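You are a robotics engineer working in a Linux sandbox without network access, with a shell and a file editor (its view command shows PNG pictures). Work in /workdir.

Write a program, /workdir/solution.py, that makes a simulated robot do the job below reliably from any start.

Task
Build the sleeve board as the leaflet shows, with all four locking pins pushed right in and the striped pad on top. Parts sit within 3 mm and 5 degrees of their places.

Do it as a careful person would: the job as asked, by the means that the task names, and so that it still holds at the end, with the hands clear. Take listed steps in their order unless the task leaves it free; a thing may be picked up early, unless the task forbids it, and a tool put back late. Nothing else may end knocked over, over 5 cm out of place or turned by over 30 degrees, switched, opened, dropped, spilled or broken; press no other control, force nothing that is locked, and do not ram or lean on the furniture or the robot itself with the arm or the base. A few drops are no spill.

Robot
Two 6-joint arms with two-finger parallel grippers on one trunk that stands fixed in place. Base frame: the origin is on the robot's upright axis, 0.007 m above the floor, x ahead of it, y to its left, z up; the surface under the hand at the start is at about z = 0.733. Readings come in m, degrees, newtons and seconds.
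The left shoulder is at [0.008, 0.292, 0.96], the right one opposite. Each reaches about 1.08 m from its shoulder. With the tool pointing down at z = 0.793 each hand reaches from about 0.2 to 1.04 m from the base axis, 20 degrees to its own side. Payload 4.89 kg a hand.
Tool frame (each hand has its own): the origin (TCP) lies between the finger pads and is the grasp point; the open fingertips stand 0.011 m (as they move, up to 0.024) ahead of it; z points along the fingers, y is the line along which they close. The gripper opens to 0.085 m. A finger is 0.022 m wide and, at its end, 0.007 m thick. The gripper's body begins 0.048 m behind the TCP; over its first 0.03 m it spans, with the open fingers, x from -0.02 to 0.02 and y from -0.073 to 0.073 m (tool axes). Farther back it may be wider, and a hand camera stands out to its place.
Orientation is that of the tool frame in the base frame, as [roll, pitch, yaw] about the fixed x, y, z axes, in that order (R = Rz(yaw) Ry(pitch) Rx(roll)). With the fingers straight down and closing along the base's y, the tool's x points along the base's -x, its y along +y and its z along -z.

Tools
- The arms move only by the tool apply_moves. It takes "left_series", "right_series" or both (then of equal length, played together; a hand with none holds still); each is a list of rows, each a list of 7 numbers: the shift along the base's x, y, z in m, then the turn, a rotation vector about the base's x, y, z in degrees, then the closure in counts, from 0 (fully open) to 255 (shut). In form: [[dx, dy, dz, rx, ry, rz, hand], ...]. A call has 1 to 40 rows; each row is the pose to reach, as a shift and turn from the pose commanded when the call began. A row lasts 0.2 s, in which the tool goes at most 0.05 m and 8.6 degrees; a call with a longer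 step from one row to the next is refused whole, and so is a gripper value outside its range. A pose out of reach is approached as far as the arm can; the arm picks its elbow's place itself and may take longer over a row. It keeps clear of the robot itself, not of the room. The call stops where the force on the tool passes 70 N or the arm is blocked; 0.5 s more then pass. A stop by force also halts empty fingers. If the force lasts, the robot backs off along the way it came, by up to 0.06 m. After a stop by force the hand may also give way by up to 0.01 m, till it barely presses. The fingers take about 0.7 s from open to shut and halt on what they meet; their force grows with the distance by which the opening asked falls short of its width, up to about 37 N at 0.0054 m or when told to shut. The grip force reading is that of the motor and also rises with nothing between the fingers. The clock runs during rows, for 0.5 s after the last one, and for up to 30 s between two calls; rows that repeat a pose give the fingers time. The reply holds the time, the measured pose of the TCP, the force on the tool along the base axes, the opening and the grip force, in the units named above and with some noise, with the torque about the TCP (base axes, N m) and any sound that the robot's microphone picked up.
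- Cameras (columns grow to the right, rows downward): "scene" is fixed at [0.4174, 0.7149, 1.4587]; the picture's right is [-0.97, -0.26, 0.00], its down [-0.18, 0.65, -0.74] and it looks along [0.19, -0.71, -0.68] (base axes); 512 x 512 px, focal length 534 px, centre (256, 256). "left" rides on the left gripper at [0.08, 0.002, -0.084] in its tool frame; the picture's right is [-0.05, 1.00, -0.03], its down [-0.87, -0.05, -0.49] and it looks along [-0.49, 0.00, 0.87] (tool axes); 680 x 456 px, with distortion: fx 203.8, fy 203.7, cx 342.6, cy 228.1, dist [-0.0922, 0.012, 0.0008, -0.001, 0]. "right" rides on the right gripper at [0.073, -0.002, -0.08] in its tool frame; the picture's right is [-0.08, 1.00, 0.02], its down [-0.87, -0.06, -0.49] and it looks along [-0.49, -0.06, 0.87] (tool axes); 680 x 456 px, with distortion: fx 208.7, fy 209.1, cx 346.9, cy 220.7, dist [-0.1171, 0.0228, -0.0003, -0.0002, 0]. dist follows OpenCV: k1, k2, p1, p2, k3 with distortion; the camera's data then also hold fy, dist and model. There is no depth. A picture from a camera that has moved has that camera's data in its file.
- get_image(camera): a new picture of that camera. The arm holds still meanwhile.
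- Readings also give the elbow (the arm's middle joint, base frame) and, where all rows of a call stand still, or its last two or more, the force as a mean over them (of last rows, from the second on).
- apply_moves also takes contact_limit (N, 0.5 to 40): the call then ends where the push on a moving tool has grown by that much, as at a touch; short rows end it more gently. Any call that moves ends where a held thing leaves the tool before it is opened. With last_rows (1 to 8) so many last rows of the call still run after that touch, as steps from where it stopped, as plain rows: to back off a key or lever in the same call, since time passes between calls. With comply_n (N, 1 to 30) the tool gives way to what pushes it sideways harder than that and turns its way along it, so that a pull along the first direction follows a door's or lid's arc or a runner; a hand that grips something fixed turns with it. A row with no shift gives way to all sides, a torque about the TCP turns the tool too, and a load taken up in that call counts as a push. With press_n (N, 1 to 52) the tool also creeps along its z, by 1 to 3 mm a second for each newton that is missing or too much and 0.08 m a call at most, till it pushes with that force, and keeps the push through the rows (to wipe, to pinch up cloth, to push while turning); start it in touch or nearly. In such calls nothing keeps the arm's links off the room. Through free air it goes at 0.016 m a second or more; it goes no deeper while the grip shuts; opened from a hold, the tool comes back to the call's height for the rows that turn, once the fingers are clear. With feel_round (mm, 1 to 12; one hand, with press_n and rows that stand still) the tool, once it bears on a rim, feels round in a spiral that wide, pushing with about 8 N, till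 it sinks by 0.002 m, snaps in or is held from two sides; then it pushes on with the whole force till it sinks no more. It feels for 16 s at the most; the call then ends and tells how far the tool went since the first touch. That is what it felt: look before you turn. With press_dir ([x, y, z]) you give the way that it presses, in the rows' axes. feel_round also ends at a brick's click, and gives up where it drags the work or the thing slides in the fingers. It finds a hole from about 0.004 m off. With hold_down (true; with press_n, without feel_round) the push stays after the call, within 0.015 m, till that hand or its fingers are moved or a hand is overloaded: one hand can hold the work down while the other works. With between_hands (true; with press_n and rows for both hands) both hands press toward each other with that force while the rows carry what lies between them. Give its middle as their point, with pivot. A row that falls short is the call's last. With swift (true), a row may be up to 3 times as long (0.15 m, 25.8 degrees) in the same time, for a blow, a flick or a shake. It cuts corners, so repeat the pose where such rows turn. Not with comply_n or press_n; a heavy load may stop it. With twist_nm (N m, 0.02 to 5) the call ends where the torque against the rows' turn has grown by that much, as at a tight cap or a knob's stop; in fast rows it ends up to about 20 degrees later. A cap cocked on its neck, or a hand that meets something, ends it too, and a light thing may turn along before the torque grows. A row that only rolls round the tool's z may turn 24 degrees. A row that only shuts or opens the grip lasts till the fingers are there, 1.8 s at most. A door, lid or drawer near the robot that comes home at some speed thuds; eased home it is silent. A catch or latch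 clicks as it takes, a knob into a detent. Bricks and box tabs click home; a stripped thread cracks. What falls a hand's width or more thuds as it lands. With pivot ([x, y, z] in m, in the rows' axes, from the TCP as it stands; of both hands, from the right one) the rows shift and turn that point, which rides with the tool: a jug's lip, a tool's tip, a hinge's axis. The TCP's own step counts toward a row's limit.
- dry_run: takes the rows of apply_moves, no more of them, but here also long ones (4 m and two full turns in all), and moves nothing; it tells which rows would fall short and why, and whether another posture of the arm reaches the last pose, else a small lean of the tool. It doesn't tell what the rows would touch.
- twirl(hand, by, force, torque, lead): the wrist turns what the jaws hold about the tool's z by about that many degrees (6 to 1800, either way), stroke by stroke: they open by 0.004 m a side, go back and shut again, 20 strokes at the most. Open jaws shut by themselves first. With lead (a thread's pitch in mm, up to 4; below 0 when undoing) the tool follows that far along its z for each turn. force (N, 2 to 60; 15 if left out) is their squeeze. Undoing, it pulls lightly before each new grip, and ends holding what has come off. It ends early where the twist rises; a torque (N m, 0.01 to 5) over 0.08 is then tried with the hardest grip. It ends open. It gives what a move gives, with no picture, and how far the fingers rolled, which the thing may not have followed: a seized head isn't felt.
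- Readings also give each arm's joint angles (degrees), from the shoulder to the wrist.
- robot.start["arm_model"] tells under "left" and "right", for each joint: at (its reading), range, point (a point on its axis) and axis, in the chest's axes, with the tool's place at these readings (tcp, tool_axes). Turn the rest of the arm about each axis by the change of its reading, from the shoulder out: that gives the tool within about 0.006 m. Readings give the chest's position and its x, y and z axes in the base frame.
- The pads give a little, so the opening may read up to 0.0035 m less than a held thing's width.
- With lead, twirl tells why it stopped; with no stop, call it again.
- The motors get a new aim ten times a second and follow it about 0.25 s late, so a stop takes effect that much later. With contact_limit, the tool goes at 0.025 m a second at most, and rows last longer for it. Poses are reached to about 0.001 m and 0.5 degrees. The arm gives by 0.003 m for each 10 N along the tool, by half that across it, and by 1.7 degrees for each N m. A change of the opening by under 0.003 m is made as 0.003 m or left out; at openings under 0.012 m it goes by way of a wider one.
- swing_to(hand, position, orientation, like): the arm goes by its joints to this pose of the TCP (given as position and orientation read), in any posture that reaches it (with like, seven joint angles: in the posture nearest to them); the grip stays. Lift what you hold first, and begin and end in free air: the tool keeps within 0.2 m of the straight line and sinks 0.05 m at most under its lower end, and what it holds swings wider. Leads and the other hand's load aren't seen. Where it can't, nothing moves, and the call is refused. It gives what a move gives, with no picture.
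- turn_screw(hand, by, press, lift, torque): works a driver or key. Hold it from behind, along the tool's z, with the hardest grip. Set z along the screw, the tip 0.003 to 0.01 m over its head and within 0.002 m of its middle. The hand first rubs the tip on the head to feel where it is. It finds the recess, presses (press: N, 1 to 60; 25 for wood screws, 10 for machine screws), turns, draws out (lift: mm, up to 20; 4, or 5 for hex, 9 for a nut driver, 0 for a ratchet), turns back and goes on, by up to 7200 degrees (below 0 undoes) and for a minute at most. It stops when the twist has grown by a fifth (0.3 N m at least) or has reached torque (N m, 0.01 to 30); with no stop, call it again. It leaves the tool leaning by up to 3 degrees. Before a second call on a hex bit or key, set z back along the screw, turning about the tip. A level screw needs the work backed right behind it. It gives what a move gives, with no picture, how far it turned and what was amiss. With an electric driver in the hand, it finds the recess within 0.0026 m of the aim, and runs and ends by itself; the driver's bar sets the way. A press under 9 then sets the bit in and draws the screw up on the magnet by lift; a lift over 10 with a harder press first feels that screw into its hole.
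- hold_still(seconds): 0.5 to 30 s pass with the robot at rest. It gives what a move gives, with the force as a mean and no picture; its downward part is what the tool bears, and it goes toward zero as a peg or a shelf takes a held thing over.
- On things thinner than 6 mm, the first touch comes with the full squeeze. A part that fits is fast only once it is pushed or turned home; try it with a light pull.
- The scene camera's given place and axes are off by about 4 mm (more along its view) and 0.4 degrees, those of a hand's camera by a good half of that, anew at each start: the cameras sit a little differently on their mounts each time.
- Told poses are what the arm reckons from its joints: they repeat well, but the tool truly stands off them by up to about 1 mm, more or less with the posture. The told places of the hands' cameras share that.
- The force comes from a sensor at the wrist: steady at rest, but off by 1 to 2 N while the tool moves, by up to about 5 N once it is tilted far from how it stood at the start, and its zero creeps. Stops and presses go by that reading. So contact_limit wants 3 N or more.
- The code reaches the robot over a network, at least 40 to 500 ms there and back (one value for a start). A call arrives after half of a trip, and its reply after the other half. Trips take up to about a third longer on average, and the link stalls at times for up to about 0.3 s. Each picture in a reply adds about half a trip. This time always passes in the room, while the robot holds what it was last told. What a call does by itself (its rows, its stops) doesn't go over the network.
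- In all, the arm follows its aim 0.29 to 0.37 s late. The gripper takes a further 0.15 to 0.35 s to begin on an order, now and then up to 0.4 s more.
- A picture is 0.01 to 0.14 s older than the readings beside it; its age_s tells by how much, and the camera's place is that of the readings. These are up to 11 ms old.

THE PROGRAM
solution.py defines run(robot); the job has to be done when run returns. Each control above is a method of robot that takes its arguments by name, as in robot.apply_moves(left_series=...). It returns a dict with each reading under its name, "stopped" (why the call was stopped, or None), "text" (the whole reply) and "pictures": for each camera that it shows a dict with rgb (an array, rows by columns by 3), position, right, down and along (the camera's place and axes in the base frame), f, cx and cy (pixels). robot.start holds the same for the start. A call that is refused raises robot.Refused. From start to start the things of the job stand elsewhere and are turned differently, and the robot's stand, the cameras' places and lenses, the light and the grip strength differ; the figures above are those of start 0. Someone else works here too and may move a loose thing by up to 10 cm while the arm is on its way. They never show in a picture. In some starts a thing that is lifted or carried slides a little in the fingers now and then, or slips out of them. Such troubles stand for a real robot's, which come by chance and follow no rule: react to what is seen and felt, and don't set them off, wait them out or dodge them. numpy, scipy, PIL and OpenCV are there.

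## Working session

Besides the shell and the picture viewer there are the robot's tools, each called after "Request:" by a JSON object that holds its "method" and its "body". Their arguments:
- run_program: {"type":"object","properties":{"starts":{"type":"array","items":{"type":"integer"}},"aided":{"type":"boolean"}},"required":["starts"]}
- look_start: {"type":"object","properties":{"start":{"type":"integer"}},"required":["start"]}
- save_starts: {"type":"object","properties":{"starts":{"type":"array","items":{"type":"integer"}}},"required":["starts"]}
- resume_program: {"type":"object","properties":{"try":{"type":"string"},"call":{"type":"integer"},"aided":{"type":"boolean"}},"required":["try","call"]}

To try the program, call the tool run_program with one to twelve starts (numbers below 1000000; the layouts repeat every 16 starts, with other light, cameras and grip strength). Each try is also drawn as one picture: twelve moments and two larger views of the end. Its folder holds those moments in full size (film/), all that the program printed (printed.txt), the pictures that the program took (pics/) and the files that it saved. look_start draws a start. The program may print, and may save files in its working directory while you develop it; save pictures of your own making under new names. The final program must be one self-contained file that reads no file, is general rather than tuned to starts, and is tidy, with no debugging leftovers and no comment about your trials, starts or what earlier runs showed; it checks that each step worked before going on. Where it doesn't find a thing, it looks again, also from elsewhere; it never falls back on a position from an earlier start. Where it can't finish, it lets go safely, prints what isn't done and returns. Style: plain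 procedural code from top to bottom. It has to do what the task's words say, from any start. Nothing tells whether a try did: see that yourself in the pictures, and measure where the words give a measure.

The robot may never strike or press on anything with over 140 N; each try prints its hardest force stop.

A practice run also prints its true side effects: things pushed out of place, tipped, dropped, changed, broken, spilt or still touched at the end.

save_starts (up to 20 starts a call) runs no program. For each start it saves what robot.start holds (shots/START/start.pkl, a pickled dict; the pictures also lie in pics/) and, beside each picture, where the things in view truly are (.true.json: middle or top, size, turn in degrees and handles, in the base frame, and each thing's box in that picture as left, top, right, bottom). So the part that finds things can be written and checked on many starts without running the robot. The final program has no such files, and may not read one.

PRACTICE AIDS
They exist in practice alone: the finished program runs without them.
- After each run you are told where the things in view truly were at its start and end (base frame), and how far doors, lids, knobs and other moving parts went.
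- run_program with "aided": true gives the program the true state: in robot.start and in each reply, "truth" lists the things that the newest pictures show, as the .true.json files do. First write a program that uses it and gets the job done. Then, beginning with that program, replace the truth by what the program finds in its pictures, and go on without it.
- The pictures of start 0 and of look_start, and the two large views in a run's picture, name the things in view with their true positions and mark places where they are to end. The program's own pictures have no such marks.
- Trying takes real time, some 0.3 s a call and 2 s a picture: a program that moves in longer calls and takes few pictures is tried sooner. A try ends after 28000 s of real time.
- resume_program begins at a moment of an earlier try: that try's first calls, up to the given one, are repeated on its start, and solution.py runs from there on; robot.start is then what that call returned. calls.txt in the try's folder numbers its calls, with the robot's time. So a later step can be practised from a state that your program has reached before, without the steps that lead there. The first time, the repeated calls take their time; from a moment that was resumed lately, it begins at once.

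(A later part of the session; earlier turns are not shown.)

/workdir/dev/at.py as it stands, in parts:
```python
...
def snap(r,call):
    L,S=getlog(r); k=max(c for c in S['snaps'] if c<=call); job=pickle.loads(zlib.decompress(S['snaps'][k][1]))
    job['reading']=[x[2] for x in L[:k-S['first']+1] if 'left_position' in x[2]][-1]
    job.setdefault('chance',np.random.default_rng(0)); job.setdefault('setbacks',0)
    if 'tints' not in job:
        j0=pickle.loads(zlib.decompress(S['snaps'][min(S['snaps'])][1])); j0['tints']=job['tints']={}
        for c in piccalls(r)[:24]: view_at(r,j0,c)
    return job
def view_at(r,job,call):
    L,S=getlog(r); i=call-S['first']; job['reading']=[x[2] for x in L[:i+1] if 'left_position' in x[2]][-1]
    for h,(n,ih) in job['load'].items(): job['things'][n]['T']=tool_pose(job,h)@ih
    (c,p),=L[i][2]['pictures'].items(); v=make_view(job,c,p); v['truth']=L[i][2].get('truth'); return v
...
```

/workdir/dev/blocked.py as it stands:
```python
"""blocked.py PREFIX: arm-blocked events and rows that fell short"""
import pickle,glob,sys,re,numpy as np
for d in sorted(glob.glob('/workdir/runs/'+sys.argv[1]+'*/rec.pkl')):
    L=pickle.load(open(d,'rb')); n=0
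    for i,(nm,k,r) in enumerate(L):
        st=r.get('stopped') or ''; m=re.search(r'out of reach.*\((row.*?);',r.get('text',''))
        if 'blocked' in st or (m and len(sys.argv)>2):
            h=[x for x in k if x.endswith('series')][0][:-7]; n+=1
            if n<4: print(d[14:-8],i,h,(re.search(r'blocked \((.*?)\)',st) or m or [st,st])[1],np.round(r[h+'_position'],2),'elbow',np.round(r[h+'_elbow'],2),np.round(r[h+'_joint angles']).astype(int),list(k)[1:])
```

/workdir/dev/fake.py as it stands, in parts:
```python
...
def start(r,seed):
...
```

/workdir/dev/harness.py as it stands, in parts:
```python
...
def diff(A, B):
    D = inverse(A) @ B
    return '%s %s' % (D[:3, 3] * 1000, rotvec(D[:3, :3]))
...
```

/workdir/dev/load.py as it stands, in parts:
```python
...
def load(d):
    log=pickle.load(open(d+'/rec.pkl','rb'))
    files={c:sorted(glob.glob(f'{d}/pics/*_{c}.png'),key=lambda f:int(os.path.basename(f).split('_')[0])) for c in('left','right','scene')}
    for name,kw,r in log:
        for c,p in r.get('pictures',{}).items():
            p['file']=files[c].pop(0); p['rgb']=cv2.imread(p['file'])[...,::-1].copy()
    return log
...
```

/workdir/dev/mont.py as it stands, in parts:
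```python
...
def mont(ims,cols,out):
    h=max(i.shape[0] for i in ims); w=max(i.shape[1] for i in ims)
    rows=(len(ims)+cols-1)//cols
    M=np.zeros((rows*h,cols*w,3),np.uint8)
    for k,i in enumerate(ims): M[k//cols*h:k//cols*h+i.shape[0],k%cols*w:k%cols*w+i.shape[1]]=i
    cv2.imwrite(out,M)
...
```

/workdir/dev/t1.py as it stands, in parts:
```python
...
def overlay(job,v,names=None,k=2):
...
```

```bash
cd /workdir/dev && export OPENBLAS_NUM_THREADS=1; python3 blocked.py 038; sed -n '1,/>> mount pin 1/p' ../runs/038_start162/trace.txt | grep -v ">> \| -> " | cut -c1-130 | sed 's/np.float64//g'; cat > moved.py <<'E'
"""moved.py RUN name: changes of a thing's true place"""
import pickle,sys,numpy as np
L=pickle.load(open('/workdir/runs/'+sys.argv[1]+'/rec.pkl','rb'))
for nm in sys.argv[3:]:
    last=None; o=[]
    for i,(n,k,r) in enumerate(L[:int(sys.argv[2])]):
        for t in r.get('truth') or ():
            if t['name']==nm and (last is None or np.linalg.norm(np.subtract(t['centre'],last))>.0025): last=t['centre']; o.append('%d %s y%d t%d'%(i,(np.array(last)*1000).round().astype(int).tolist(),t['yaw'],t['tilt']))
    print(nm,'; '.join(o))
E
python3 moved.py 038_start162 215 "straight post" "knee post" "post holder" "base board"
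```

```text
41 0.742 1.027 {'left': array([ 3.1, -0.5,  3.3,  2.9, -0.9, -0.3]), 'right': array([-0.4, -0.7, -4.6, -0.8, -2.9, -4.2])} missing
41   plan left [ 0.  0. -1.]
43    refit post 1 [0.0, -0.05] [ 0.  0. -0.] [-0.  0. -0.]
43 SETBACK post isn't where it was
50    refit base 3 [(0.99)] [ 1.2  0.1 -0. ] [ 0. -0.  0.]
71    refit base 13 [(0.97)] [-1.2 -0.   0. ] [-0.  0. -0.]
71    found post 13 [652.1 240.4 805.7] [ 0.   0.  57.3]
71   plan left [ 0.  0. -1.]
73    refit post 1 [0.0, -0.05] [-0.  0.  0.] [-0.  0.  0.]
76    width 0.03288 0.0329 [-0.6  0.4  0.1]
78 SETBACK post slipped out of the fingers
85    refit base 3 [(0.99)] [ 0.4 -0.2 -0. ] [ 0. -0.  0.]
106    refit base 13 [(0.97)] [-0.3  0.3  0. ] [ 0. -0.  0.]
106    found post 13 [662.7 224.4 805.7] [-0.  -0.  57.3]
106   plan left [-0.  0. -1.]
108    refit post 1 [0.0, -0.05] [ 0. -0.  0.] [0. 0. 0.]
108 SETBACK post isn't where it was
115    refit base 3 [(0.97)] [ 1.1 -0.2 -0. ] [ 0. -0.  0.]
136    refit base 13 [(0.96)] [-1.1  0.2  0. ] [-0.  0. -0.]
136    found post 13 [662.7 224.5 805.7] [ 0.  -0.  57.3]
136   plan left [ 0. -0. -1.]
138    refit post 1 [0.0, -0.05] [ 0.  0. -0.] [-0. -0.  0.]
141    width 0.03288 0.0329 [-0.3  0.3  0.5]
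146    held post 2 [88.  85.2 81. ] [ 0.  -0.2  0.1] [ 0.2  0.6 -0.8]
146    refit base 2 [(0.99)] [ 0.1 -0.2 -0. ] [-0.  0. -0.]
147    at [-0.1  0.3 24.9] F [-0.7  0.3 -1.1] ['contact_limit'] 
148    at [-0.2  1.   0.2] F [-0.4  0.1  0.5] ['contact_limit'] the force on the tool changed by as much
152    refit base 2 [(0.96)] [ 0.5  0.4 -0. ] [ 0.  -0.   0.1]
152    out post [86.4 -0.2 76.4  0.  77.3 -0.2]
152   move knee left [ 0.  -0.7 -0.7] [763.3 550.  808.4]
154    refit knee 1 [0.0, (-0.03)] [ 0. -0. -0.] [-0. -0. -0.]
154 SETBACK knee isn't where it was
161    refit base 3 [0.0, (-0.05)] [0. 0. 0.] [-0.  0.  0.]
182    refit base 13 [(0.96)] [-0.4  0.4  0. ] [-0.  0. -0.]
182    found knee 13 [748.1 570.2 758.4] [ 0.  57.3  0. ]
182   move knee left [ 0.  -0.7 -0.7] [722.5 576.  808.4]
184 SETBACK the left hand found no way
184   move knee left [ 0.  -0.7 -0.7] [762.5 564.  808.4]
185 SETBACK the left hand found no way
191 SETBACK no hand can take knee
197    refit base 3 [0.0, (0.33)] [-0.1 29.6  0. ] [ 0.  -0.   8.6]
218    refit base 13 [(0.96)] [-0.1 -0.  -0. ] [ 0. -0.  0.]
218    found knee 13 [700.5 583.3 758.4] [ 0.  57.3  0. ]
218   move knee left [ 0.  -0.7 -0.7] [722.5 576.  808.4]
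221    refit knee 1 [0.0, (-0.03)] [ 0.  0. -0.] [-0. -0. -0.]
224    width 0.0411 0.0413 [1.  1.8 1.7]
227    held knee 1 [79.7 77.  69.6] [-0.  -2.1 -0.7] [-3.   0.   0.1]
231   plan left [ 0.1 -0.  -1. ]
233    refit knee 1 [(1.0)] [-0.4 -0.6 -0.1] [ 0. -0. -0.]
236    width 0.03288 0.0329 [0.  1.  0.8]
241    held knee 2 [89.3 86.1 78.3] [-0.2  0.3 -0. ] [ 0.  -0.2 -0.2]
241    refit base 2 [(0.9)] [-0.1 -0.2 -0. ] [-0.   0.  -0.1]
242    at [ 0.   0.1 24.4] F [-0.6  0.  -1.7] ['contact_limit'] 
243    at [0.2 0.5 0.1] F [-0.7 -0.4  0.9] ['contact_limit'] the force on the tool changed by as much
247    refit base 2 [(0.92)] [0.1 0.1 0. ] [ 0.  -0.   0.1]
247    out knee [89.1  0.1 78.8  0.1 78.   0. ]
straight post 0 [652, 239, 805] y179 t0; 77 [652, 241, 835] y179 t0; 78 [662, 223, 805] y165 t0; 142 [662, 224, 836] y166 t0; 143 [715, 144, 849] y-80 t0; 147 [715, 144, 834] y-79 t0; 148 [715, 144, 809] y-79 t0
knee post 0 [740, 569, 758] y-112 t90; 189 [694, 582, 758] y-112 t90
post holder 0 [746, 374, 754] y-93 t0
base board 0 [740, -2, 753] y-80 t0
```

```bash
cd /workdir/dev && export OPENBLAS_NUM_THREADS=1 && python3 - <<'E'
from at import *
r='038_start162'; job=snap(r,41); V=[view_at(r,job,c) for c in (43,46,154,161)]
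print(V[0]['lens']['dist'],V[0]['lens']['f'],[v['free'].mean() for v in V],job['reading']['right_position'])
for n,t in job['things'].items(): print(n,t['T'][:3,3].round(3).tolist(),end='; ')
mont([overlay(job,v,k=1) for v in V],2,'/tmp/a.png')
E
```

```text
[-0.06 -0.01 -0.   -0.    0.  ] 328.8 [np.float64(0.4190950722394221), np.float64(0.39638802889576885), np.float64(0.3907765737874097), np.float64(0.3955011609907121)] [0.4294, -0.4194, 1.1314]
base [0.74, -0.002, 0.742]; holder [0.746, 0.375, 0.742]; arm [0.872, -0.018, 0.742]; rest [0.715, -0.354, 0.742]; post [0.652, 0.24, 0.806]; pad [0.953, 0.043, 0.742]; knee [0.754, 0.605, 0.758]; pin 1 [0.679, -0.433, 0.759]; pin 2 [0.672, -0.331, 0.759]; pin 3 [0.675, -0.382, 0.759]; pin 4 [0.669, -0.28, 0.759]; dowel 1 [0.855, -0.398, 0.755]; dowel 2 [0.83, -0.361, 0.755]; 
```

View /tmp/a.png

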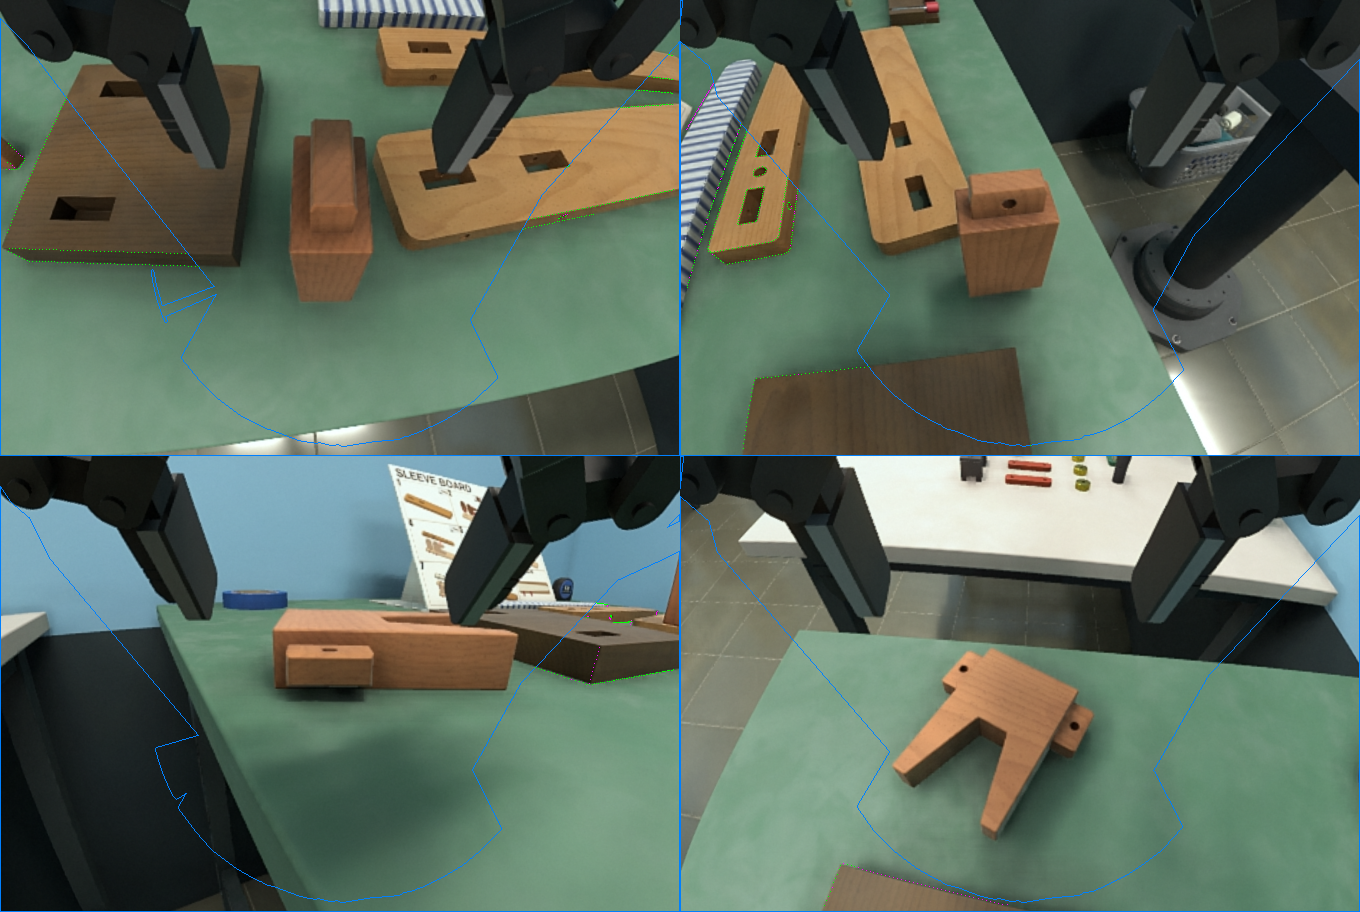

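```bash
cd /workdir/dev && export OPENBLAS_NUM_THREADS=1 && cat > lenses.py <<'E'
import pickle,glob,numpy as np,os
from scipy.spatial.transform import Rotation
np.set_printoptions(precision=3,suppress=True,linewidth=200); R=[]
for f in glob.glob('/workdir/shots/*/start.pkl')+glob.glob('/workdir/runs/0[23]*/rec.pkl'):
    s=pickle.load(open(f,'rb')); s=s[0][2] if isinstance(s,list) else s
    if 'arm_model' not in s: continue
    for h in ('left','right'):
        p=s['pictures'].get(h)
        if not p: continue
        T=Rotation.from_euler('xyz',s[h+'_orientation'],degrees=True).as_matrix(); k=p['dist']; r=np.linspace(0,9,400); rad=np.sqrt(r)*(1+r*(k[0]+r*(k[1]+r*k[4])))*p['f']; c2=(p['cx']**2+p['cy']**2)/p['f']**2
        turn=r[np.argmax(np.r_[np.diff(rad)<0,True])]
        R.append((int(f.split('/')[-2].split('start')[-1]),h=='left',p['f'],k[0],k[1],k[4],c2,turn,turn/c2,rad[-1],*(np.subtract(p['position'],s[h+'_position'])@T),*(np.array(p['along'])@T),p['cx'],p['cy'])); assert p.get('model') in (None,'opencv','pinhole','radtan') or print(p.get('model')) is None
R=np.unique(np.array(R).round(3),axis=0); print(len(R)); print('start left f k1 k2 k3 c2 turn turn/c2 rad9 pos along cx cy'); print(R.min(0)); print(R.max(0)); print(R[np.argsort(R[:,9])[:8],:10]); print(np.sort(R[:,2]).round()[::6])
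E
python3 lenses.py | uniq
```

```text
radial
207
start left f k1 k2 k3 c2 turn turn/c2 rad9 pos along cx cy
[   0.       0.     163.7     -0.117   -0.008    0.       1.523    3.18     1.369 -196.096    0.073   -0.006   -0.089   -0.508   -0.07     0.859  319.6    214.3  ]
[999999.         1.       328.8       -0.038      0.057      0.         6.576      9.         5.102   3633.63       0.086      0.006     -0.079     -0.353      0.07       0.935    360.4      241.7  ]
[[ 162.       1.     328.8     -0.063   -0.008    0.       1.523    3.18     2.088 -196.096]
 [3007.       1.     328.2     -0.07    -0.005    0.       1.551    3.429    2.211  -11.421]
 [3035.       1.     317.8     -0.059   -0.005    0.       1.625    3.632    2.235   34.418]
 [3015.       0.     315.8     -0.071   -0.004    0.       1.703    3.609    2.12    71.718]
 [3029.       0.     291.8     -0.06    -0.002    0.       1.959    4.421    2.257  255.354]
 [1003.       0.     247.9     -0.04    -0.002    0.       2.719    5.594    2.058  348.795]
 [3030.       1.     253.3     -0.04    -0.002    0.       2.597    5.594    2.154  357.761]
 [  28.       0.     247.4     -0.045   -0.001    0.       2.82     5.977    2.12   376.815]]
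[164. 173. 179. 184. 188. 191. 194. 197. 199. 201. 202. 203. 204. 206. 208. 210. 211. 212. 214. 216. 217. 218. 219. 221. 223. 225. 228. 230. 232. 235. 240. 243. 246. 254. 318.]
```

```bash
cd /workdir; wc -l src/*; cat src/40_views.py
```

```text
    23 src/00_head.py
    55 src/10_geometry.py
   112 src/20_shapes.py
   109 src/30_arms.py
   247 src/40_views.py
   439 src/50_find.py
   274 src/60_moves.py
   173 src/70_survey.py
   300 src/80_handle.py
   362 src/85_mount.py
    52 src/90_run.py
  2146 total
# ---------------------------------------------------------------- pictures

def camera_pose(job, view):
    """Where the camera truly was: its told place, corrected by the measured error of its mount."""
    error = job["mount"][view["hand"]] + view["error"]
    return view["told"] @ frame(error[:3], Rotation.from_rotvec(error[3:]).as_matrix())


def to_pixels(view, q):
    """Pixels of points in the camera's frame, and whether they lie in the picture."""
    lens = view["lens"]
    depth = np.maximum(q[..., 2], np.hypot(q[..., 0], q[..., 1]) / 3 + 1e-6)
    x, y = q[..., 0] / depth, q[..., 1] / depth
    k1, k2, p1, p2, k3 = lens["dist"]
    r = x * x + y * y
    gain = 1 + r * (k1 + r * (k2 + r * k3))
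    u = lens["f"] * (x * gain + 2 * p1 * x * y + p2 * (r + 2 * x * x)) + lens["cx"] - 0.5
    v = lens["fy"] * (y * gain + p1 * (r + 2 * y * y) + 2 * p2 * x * y) + lens["cy"] - 0.5
    rows, columns = lens["rgb"].shape[:2]
    return np.stack([u, v], -1), (r < 4) & (u > 6) & (u < columns - 7) & (v > 6) & (v < rows - 7)


def project(job, view, points):
    """Pixels of points in the base frame, and whether the picture shows them past the fingers."""
    pixels, inside = to_pixels(view, place(inverse(camera_pose(job, view)), points))
    return pixels, inside & (pixel_values(view["free"], pixels) > 0)


def pixel_values(image, pixels):
    at = np.clip(np.rint(pixels).astype(int), 0, np.array(image.shape[1::-1]) - 1)
    return image[at[..., 1], at[..., 0]]


def outline_mask(view, pieces):
    """The pixels that convex pieces, given in the camera's frame, cover."""
    mask = np.zeros(view["lens"]["rgb"].shape[:2], np.uint8)
    for piece in pieces:
        if len(piece) <= 12:
            piece = ((piece[:, None] + piece[None]) / 2).reshape(-1, 3)
        piece = piece[piece[:, 2] > 0]
        if len(piece) > 2:
            pixels = np.rint(to_pixels(view, piece)[0]).astype(np.int32)
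            cv2.fillConvexPoly(mask, cv2.convexHull(pixels), 1)
    return mask


def mask_fingers(job, view):
    T = inverse(camera_pose(job, view)) @ view["tool"]
    fingers = outline_mask(view, [place(T, piece) for piece in hand_pieces(view["width"])])
    margin = 7 if view["hand"] in job["calibrated"] else 21
    other_arm = outline_mask(view, [place(inverse(camera_pose(job, view)), piece) for piece in view["other_arm"]])
    view["free"] = 1 - (other_arm | cv2.dilate(fingers, cv2.getStructuringElement(cv2.MORPH_ELLIPSE, (margin,) * 2)))
    return fingers


def known_tint(job, view, what, samples, guess):
    """The tint that the table or the wood has for this camera, from its first views of it."""
    known = job["tints"].setdefault((view["hand"], what), [])
    if len(samples) > 100 and len(known) < 12:
        known.append(np.median(samples, 0))
    return np.median(known or [guess], 0)


def colour_classes(job, view, rgb, fingers):
    """Masks of table, wood, pin heads and stripes, told apart by the tints of table and base board."""
    logs = np.log(cv2.GaussianBlur(rgb, (0, 0), 0.8) + 2)
    tint = logs[..., [0, 2]] - logs[..., [1]]
    grey = np.median(tint[fingers], 0)
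    spots = box(np.arange(0.3, 0.9, 0.01), np.arange(-0.55, 0.55, 0.01), (job["table"],))
    pixels, shown = project(job, view, spots)
    samples = pixel_values(tint, pixels[shown])
    red, blue = (samples - grey).T
    green = known_tint(job, view, "table", samples[(red < 0.05) & (red + blue < -0.08)], grey - 0.2)
    on_base = "base" in job["things"] and silhouette(job, view, job["things"]["base"])
    brown = known_tint(job, view, "wood", tint[on_base & (view["free"] > 0)], green + (0.52, -0.2)) - green
    red, blue = (tint - green).transpose(2, 0, 1)
    warmth = (red - blue) / (brown[0] - brown[1])
    redder = red - brown[0] + 0.3 * (blue - brown[1])
    return dict(table=(red < 0.12) & (red > -0.35) & (abs(blue) < 0.15) & (red + blue < 0.2),
                wood=(red > 0.3 * brown[0]) & (warmth > 0.31) & (redder < 0.4),
                stripes=cv2.blur(np.float32((red + blue > 0.17) & (warmth < 0.41)), (3, 3)) > 0.5,
                red=redder > 0.35)


def edge_maps(rgb):
    """Edge directions as doubled angles, near 0 on plain areas, at several blurs."""
    smooth = cv2.GaussianBlur(rgb, (0, 0), 0.7)
    gv, gu = np.gradient(smooth, axis=(0, 1))
    doubled = np.dstack([(gu * gu - gv * gv).sum(2), 2 * (gu * gv).sum(2)])
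    power = (gu * gu + gv * gv).sum(2)
    doubled /= (0.5 * power + 0.5 * cv2.dilate(power, np.ones((3, 3))) + 25)[..., None]
    return {blur: np.rint(40 * blur * cv2.GaussianBlur(doubled, (0, 0), blur)).astype(np.int8) for blur in (0.7, 1.5, 3)}


def interpret(job, view):
    """Adds the masks and edge maps to a view."""
    rgb = view["lens"]["rgb"].astype(np.float32)
    fingers = cv2.erode(mask_fingers(job, view), np.ones((45, 45), np.uint8)) > 0
    colours = colour_classes(job, view, rgb, fingers)
    red, stripes = (cv2.GaussianBlur(np.float32(colours[name]), (0, 0), 0.8) for name in ("red", "stripes"))
    smooth = cv2.blur(rgb, (3, 1))
    view["grain"] = np.median(np.linalg.norm(smooth[2:] - smooth[:-2], axis=2)[view["free"][1:-1] > 0])
    view.update(colours=colours, light=np.dstack([rgb ** 2, 150 ** 2 * red]).astype(np.uint16),
                edges=edge_maps(np.dstack([rgb, 150 * red])), pad_edges=edge_maps(np.dstack([50 * stripes] * 2)))
    return view


def make_view(job, hand, picture):
    u, _, vt = np.linalg.svd(np.array([picture["right"], picture["down"], picture["along"]]).T)
    return interpret(job, dict(hand=hand, lens=picture, told=frame(picture["position"], u @ vt), error=np.zeros(6),
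                               tool=tool_pose(job, hand), width=opening(job, hand),
                               other_arm=arm_pieces(job, other_hand(hand))))


def take_view(job, hand):
    return make_view(job, hand, job["robot"].get_image(camera=hand)["pictures"][hand])


# ---------------------------------------------------------------- fitting shapes to edges

def hidden_by(job, thing, eye, points):
    """Which points the thing hides from the eye."""
    shape, T = SHAPES[thing["kind"]], inverse(thing["T"])
    eye, points = place(T, eye) / job["scale"], place(T, points) / job["scale"]
    hidden = np.zeros(len(points), bool)
    near = np.linalg.norm(np.cross(unit(points - eye), eye), axis=1) < shape["radius"]
    for solid in shape["solids"] if near.any() else ():
        a = solid[:, :3] @ eye + solid[:, 3] + 3e-4
        b = points[near] @ solid[:, :3].T + solid[:, 3] + 3e-4
        t = a / np.where(abs(a - b) < 1e-12, 1e-12, a - b)
        hidden[near] |= np.where(b < a, t, 0).max(1).clip(0) < np.where(b > a, t, 1).min(1).clip(None, 1)
    return hidden


def visible_edges(job, view, name):
    """Samples on those edges of a thing that this view should show, and the edges' directions."""
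    thing = job["things"][name]
    shape, T = SHAPES[thing["kind"]], thing["T"]
    eye = camera_pose(job, view)[:3, 3]
    points = place(T, shape["points"] * job["scale"])
    toward = unit(eye - points) @ T[:3, :3]
    low, high = np.sort([(toward * shape[n]).sum(1) for n in ("n1", "n2")], 0)
    shown = np.where(shape["sharp"], (high > 0.2) & ((low < 0) | (low > 0.15)), low * high < 0)
    index = np.flatnonzero(shown & project(job, view, points)[1])
    for other in job["things"].values():
        if (thing["kind"], other["kind"]) != ("pin", "rest"):
            index = index[~hidden_by(job, other, eye, points[index])]
    return points[index], shape["along"][index] @ T[:3, :3].T


def edge_normals(job, view, points, along):
    pixels = project(job, view, points)[0]
    tangent = project(job, view, points + 1e-4 * along)[0] - pixels
    return pixels, unit(tangent)[:, ::-1] * (-1, 1)


def edge_offsets(view, pixels, normals, span):
    """How far along its normal each sample lies from the picture's edge, and that edge's contrast."""
    steps = np.arange(-span - 1.5, span + 1.6, 0.5)
    profile = 0
    for aside in (-1, 0, 1):
        at = pixels + aside * normals[:, ::-1] * (-1, 1)
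        at = (at[:, None] + normals[:, None] * steps[:, None]).astype(np.float32)
        profile = profile + cv2.remap(view["light"], at, None, cv2.INTER_CUBIC).clip(1) / 3
    slope = np.linalg.norm(profile[:, 3:] - profile[:, :-3], axis=2)
    contrast = np.linalg.norm(np.sqrt(profile[:, 4:-1]) - np.sqrt(profile[:, 1:-4]), axis=2)
    steps = steps[1:-4] + 0.75
    contrast *= (slope[:, 1:-1] >= slope[:, :-2]) & (slope[:, 1:-1] > slope[:, 2:])
    best = (np.sqrt(contrast) * np.exp(-0.5 * (steps / span) ** 2)).argmax(1)
    rows = np.arange(len(best))
    before, peak, after = (slope[rows, best + k] for k in range(3))
    fraction = (before - after) / np.minimum(before - 2 * peak + after, -1e-6)
    return steps[best] + 0.25 * fraction.clip(-1, 1), contrast[rows, best]


def freedom(names, pivot, shift, degrees):
    """Things that move as one in a fit, by about so much along and about the axes of the pivot."""
    return dict(names=names, pivot=pivot, moved=np.zeros(6),
                spread=np.r_[np.broadcast_to(shift, 3), np.radians(np.broadcast_to(degrees, 3))] + 1e-7)


def resting(job, names, shift=0.01, degrees=8):
    """The freedom of things that can only slide on what they lie on."""
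    return freedom(names, frame(job["things"][names[0]]["T"][:3, 3]), (shift, shift, 0), (0, 0, degrees))


def move_things(job, names, change):
    for name in names:
        T = change @ job["things"][name]["T"]
        job["things"][name]["T"] = frame(T[:3, 3], Rotation.from_matrix(T[:3, :3]).as_matrix())


def fit(job, views, groups, spans=(6, 4, 3, 2, 2), calibrate=False):
    """Moves the groups of things till their edges lie on those in the views.

    With calibrate, the cameras' mounts, the kit's scale and the table's height are fitted too."""
    first_view, first_mount = 6 * len(groups), 6 * (len(groups) + len(views))
    loose = 1.0 if calibrate else 1e-5
    wobble = np.repeat([5e-4, 1e-3], 3) * (1.0 if len(views) > 1 else 1e-3)
    spread = np.concatenate([group["spread"] for group in groups] + [wobble] * len(views)
                            + [loose * np.repeat([0.004, 0.005], 3)] * 2 + [loose * np.array([0.1, 0.03])])
    for view in views:
        view["error"] = np.zeros(6)
    for span in spans:
        state = np.concatenate([group["moved"] for group in groups] + [view["error"] for view in views]
                               + [job["mount"][hand] * calibrate for hand in HANDS] + [np.zeros(2)])
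        H, b = np.diag(spread ** -2.0), -state / spread ** 2
        for (v, view), (g, group) in itertools.product(enumerate(views), enumerate(groups)):
            for name in group["names"]:
                points, along = visible_edges(job, view, name)
                if len(points) < 3:
                    continue
                pixels, normals = edge_normals(job, view, points, along)
                offsets, contrast = edge_offsets(view, pixels, normals, span)
                nudged = project(job, view, points + 1e-5 * np.eye(3)[:, None])[0]
                gain = ((nudged - pixels) * normals).sum(2).T / 1e-5

                def effect(T):
                    return np.c_[gain @ T[:3, :3], np.cross(points - T[:3, 3], gain) @ T[:3, :3]]

                foot = np.r_[job["things"][name]["T"][:2, 3], job["table"]]
                by_camera = -effect(camera_pose(job, view))
                J = np.c_[effect(group["pivot"]), by_camera, by_camera,
                          (gain * (points - foot)).sum(1), gain[:, 2]]
                starts = 6 * g, first_view + 6 * v, first_mount + 6 * HANDS.index(view["hand"])
                columns = np.r_[np.add.outer(starts, np.arange(6)).ravel(), -2, -1]
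                weight = (np.clip(contrast / 12 - 0.35, 0, 1) / ((0.25 * span) ** 2 + 1.5 * offsets ** 2)
                          * np.minimum(np.linalg.norm(gain, axis=1) / 1200, 1))
                H[np.ix_(columns, columns)] += J.T @ (J * weight[:, None])
                b[columns] += J.T @ (weight * offsets)
        step = spread * np.linalg.solve(H * np.outer(spread, spread), b * spread)
        steps = iter(step[:-2].reshape(-1, 6))
        for group, change in zip(groups, steps):
            pivot = group["pivot"] @ frame(change[:3], Rotation.from_rotvec(change[3:]).as_matrix())
            move_things(job, group["names"], pivot @ inverse(group["pivot"]))
            group.update(pivot=pivot, moved=group["moved"] + change)
        for view, change in zip(views, steps):
            view["error"] = view["error"] + change
        if calibrate:
            for hand, change in zip(HANDS, steps):
                job["mount"][hand] = job["mount"][hand] + change
            for thing in job["things"].values():
                thing["T"] = shifted(thing["T"], Z * (step[-1] + step[-2] * (thing["T"][2, 3] - job["table"])))
            job["scale"] *= 1 + step[-2]
            job["table"] += step[-1]
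```

```bash
cd /workdir; cat src/00_head.py src/10_geometry.py src/20_shapes.py
```

```text
"""Builds the sleeve board: base, two posts, two pins, arm board, two pins, two dowels, pad."""
import copy
import functools
import itertools

import cv2
import numpy as np
from scipy import ndimage
from scipy.spatial import ConvexHull
from scipy.spatial.distance import cdist
from scipy.spatial.transform import Rotation

X, Y, Z = np.eye(3)
HANDS = ("left", "right")
PINS = ("pin 1", "pin 2", "pin 3", "pin 4")
DOWELS = ("dowel 1", "dowel 2")
ORDER = ("post", "knee", *PINS[:2], "arm", *PINS[2:], *DOWELS, "pad")


class Setback(Exception):
    """A step didn't work; the text tells how."""


# ---------------------------------------------------------------- geometry

def unit(v):
    v = np.asarray(v, float)
    return v / np.maximum(np.linalg.norm(v, axis=-1, keepdims=True), 1e-12)


def turn(axis, degrees):
    return Rotation.from_rotvec(np.asarray(axis, float) * np.radians(degrees)).as_matrix()


def rotvec(R):
    return Rotation.from_matrix(R).as_rotvec(degrees=True)


def frame(p=(0, 0, 0), R=np.eye(3)):
    T = np.eye(4)
    T[:3, :3], T[:3, 3] = R, p
    return T


def inverse(T):
    return frame(-T[:3, :3].T @ T[:3, 3], T[:3, :3].T)


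def place(T, points):
    return np.asarray(points, float) @ T[:3, :3].T + T[:3, 3]


def shifted(T, by):
    return frame(T[:3, 3] + by, T[:3, :3])


def heading(v):
    return np.degrees(np.arctan2(v[1], v[0]))


def angle_between(a, b):
    return np.degrees(np.arccos(np.clip(unit(a) @ unit(b), -1, 1)))


def swing(a, b):
    """The smallest rotation that takes direction a to direction b."""
    return turn(unit(np.cross(a, b)), angle_between(a, b))


def between(A, B, share):
    return frame(A[:3, 3] + share * (B - A)[:3, 3], turn(rotvec(B[:3, :3] @ A[:3, :3].T), share) @ A[:3, :3])


def apart(A, B):
    """Distance and angle between two poses."""
    return np.linalg.norm(A[:3, 3] - B[:3, 3]), np.linalg.norm(rotvec(A[:3, :3] @ B[:3, :3].T))


# ---------------------------------------------------------------- the kit
# Sizes are those of a kit of scale 1; the scale of the kit at hand is measured.
# Boards have x from the slots to the far end and z up from their underside, posts have
# their origin midway between the tenons, pins and dowels have z along their axis.

SLOTS = (-0.145, -0.060)
DOWEL_HOLES = (-0.103, 0.100)
BASE_TOP, BASE_HALF_WIDTH, BOARD = 0.023, 0.045, 0.020
SHOULDER, TENON_END = 0.042, 0.062
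ARM_LEVEL = BASE_TOP + 2 * SHOULDER + 0.0008
PIN_HEAD, PIN_LENGTH = 0.020, 0.080
DOWEL_HALF = 0.013
REST_LEDGE = 0.0089


def arm_half_width(x):
    return 0.026 - 0.004 * x / 0.19


def box(xs, ys, zs):
    return np.array(list(itertools.product(xs, ys, zs)), float)


def ring(centre, a, b, radius, corners=16):
    t = np.arange(corners) * 2 * np.pi / corners
    return np.array(centre) + radius * (np.outer(np.cos(t), a) + np.outer(np.sin(t), b))


def lathed(profile):
    return np.vstack([ring((0, 0, z), X, Y, radius, 20) for z, radius in profile])


def plank(half_widths, radii, zs, inset=0.0):
    """Corner points of a board with rounded corners; each pair is (slot end, far end)."""
    points = []
    for end, half_width, radius in zip((-1, 1), half_widths, radii):
        half_width -= end * radius * (half_widths[1] - half_widths[0]) / 0.38
        for t, side, z in itertools.product(np.linspace(0, np.pi / 2, 6), (-1, 1), zs):
            points.append((end * (0.19 - radius + (radius - inset) * np.cos(t)),
                           side * (half_width - radius + (radius - inset) * np.sin(t)), z))
    return np.array(points)


def make_shape(pieces, rims=()):
    """A shape from convex pieces and the rims of its holes, with samples along its edges."""
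    hulls = [ConvexHull(piece) for piece in pieces]
    solids = [np.unique(hull.equations.round(6), axis=0) for hull in hulls]
    edges = []
    for hull, solid in zip(hulls, solids):
        for face, neighbours in enumerate(hull.neighbors):
            for corner, other in enumerate(neighbours):
                n1, n2 = hull.equations[face, :3], hull.equations[other, :3]
                if other > face and n1 @ n2 < 0.9999:
                    a, b = hull.points[np.delete(hull.simplices[face], corner)]
                    edges.append((a, b, n1, n2, [s for s in solids if s is not solid]))
    for rim, normal in rims:
        edges += [(a, b, normal, normal, []) for a, b in zip(rim, np.roll(rim, 1, 0))]
    rows = []
    for a, b, n1, n2, others in edges:
        count = int(np.linalg.norm(b - a) / 0.0025 + 0.7)
        for t in (np.arange(count) + 0.5) / count:
            p = a + t * (b - a)
            if all((s[:, :3] @ p + s[:, 3]).max() > 1e-5 for s in others):
                rows.append([p, unit(b - a), n1, n2])
    points, along, n1, n2 = np.array(rows).transpose(1, 0, 2)
    corners = np.vstack(pieces)
    return dict(points=points, along=along, n1=n1, n2=n2, solids=solids, pieces=pieces,
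                sharp=((n1 * n2).sum(1) < 0.6) | (n1 == n2).all(1), corners=corners,
                radius=np.linalg.norm(corners, axis=1).max())


def make_shapes():
    def slots(z):
        return [(box((x - 0.0204, x + 0.0204), (-0.0083, 0.0083), (z,))[[0, 1, 3, 2]], Z)
                for x in SLOTS]

    def cross_hole(x, half_width, z, radius):
        return [(ring((x, side * half_width, z), X, Z, radius, 10), side * Y) for side in (-1, 1)]

    tenons = [np.vstack([box((-0.02, 0.02), (-0.008, 0.008), (up * SHOULDER, up * 0.058)),
                         box((-0.0186, 0.0186), (-0.0066, 0.0066), (up * TENON_END,))])
              for up in (-1, 1)]
    tenon_holes = cross_hole(0, 0.008, -0.0523, 0.0039) + cross_hole(0, 0.008, 0.0523, 0.0039)
    horns = [np.vstack([box((0.036,), (-0.016, 0.016), (up * 0.013, up * SHOULDER)),
                        box((0.100,), (-0.016, 0.016), (up * 0.031, up * SHOULDER))])
             for up in (-1, 1)]
    base_rims, arm_rims = slots(BASE_TOP), slots(BOARD)
    for x in SLOTS:
        base_rims += cross_hole(x, BASE_HALF_WIDTH, BASE_TOP - BOARD / 2, 0.0035)
        arm_rims += cross_hole(x, arm_half_width(x), BOARD / 2, 0.0035)
    arm_rims += [(ring((x, 0, BOARD), X, Y, 0.0064), Z) for x in DOWEL_HOLES]
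    tapered = (0.030, 0.022), (0.006, 0.020)
    return dict(
        base=make_shape([plank((0.045, 0.045), (0.012, 0.012), (0.003, BASE_TOP))], base_rims),
        arm=make_shape([plank(*tapered, (0, BOARD))], arm_rims),
        pad=make_shape([np.vstack([plank(*tapered, (0, 0.0185)), plank(*tapered, (BOARD,), 0.0015)])]),
        post=make_shape([box((-0.028, 0.028), (-0.016, 0.016), (-SHOULDER, SHOULDER))] + tenons,
                        tenon_holes),
        knee=make_shape([box((-0.028, 0.036), (-0.016, 0.016), (-SHOULDER, SHOULDER))]
                        + horns + tenons, tenon_holes),
        pin=make_shape([lathed([(0, 0.0073), (0.0007, 0.008), (0.0193, 0.008), (PIN_HEAD, 0.0073)]),
                        lathed([(PIN_HEAD, 0.003), (0.073, 0.003), (PIN_LENGTH, 0.001)])]),
        dowel=make_shape([lathed([(-DOWEL_HALF, 0.0044), (-0.0097, 0.006),
                                  (0.0097, 0.006), (DOWEL_HALF, 0.0044)])]),
        holder=make_shape([box((-0.0775, 0.0775), (-0.085, 0.085), (0, 0.025))]),
        rest=make_shape([box((-0.095, 0.095), (-0.017, 0.039), (0, 0.020)),
                         box((-0.095, 0.095), (-0.039, -0.017), (0, REST_LEDGE))]))


SHAPES = make_shapes()
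```

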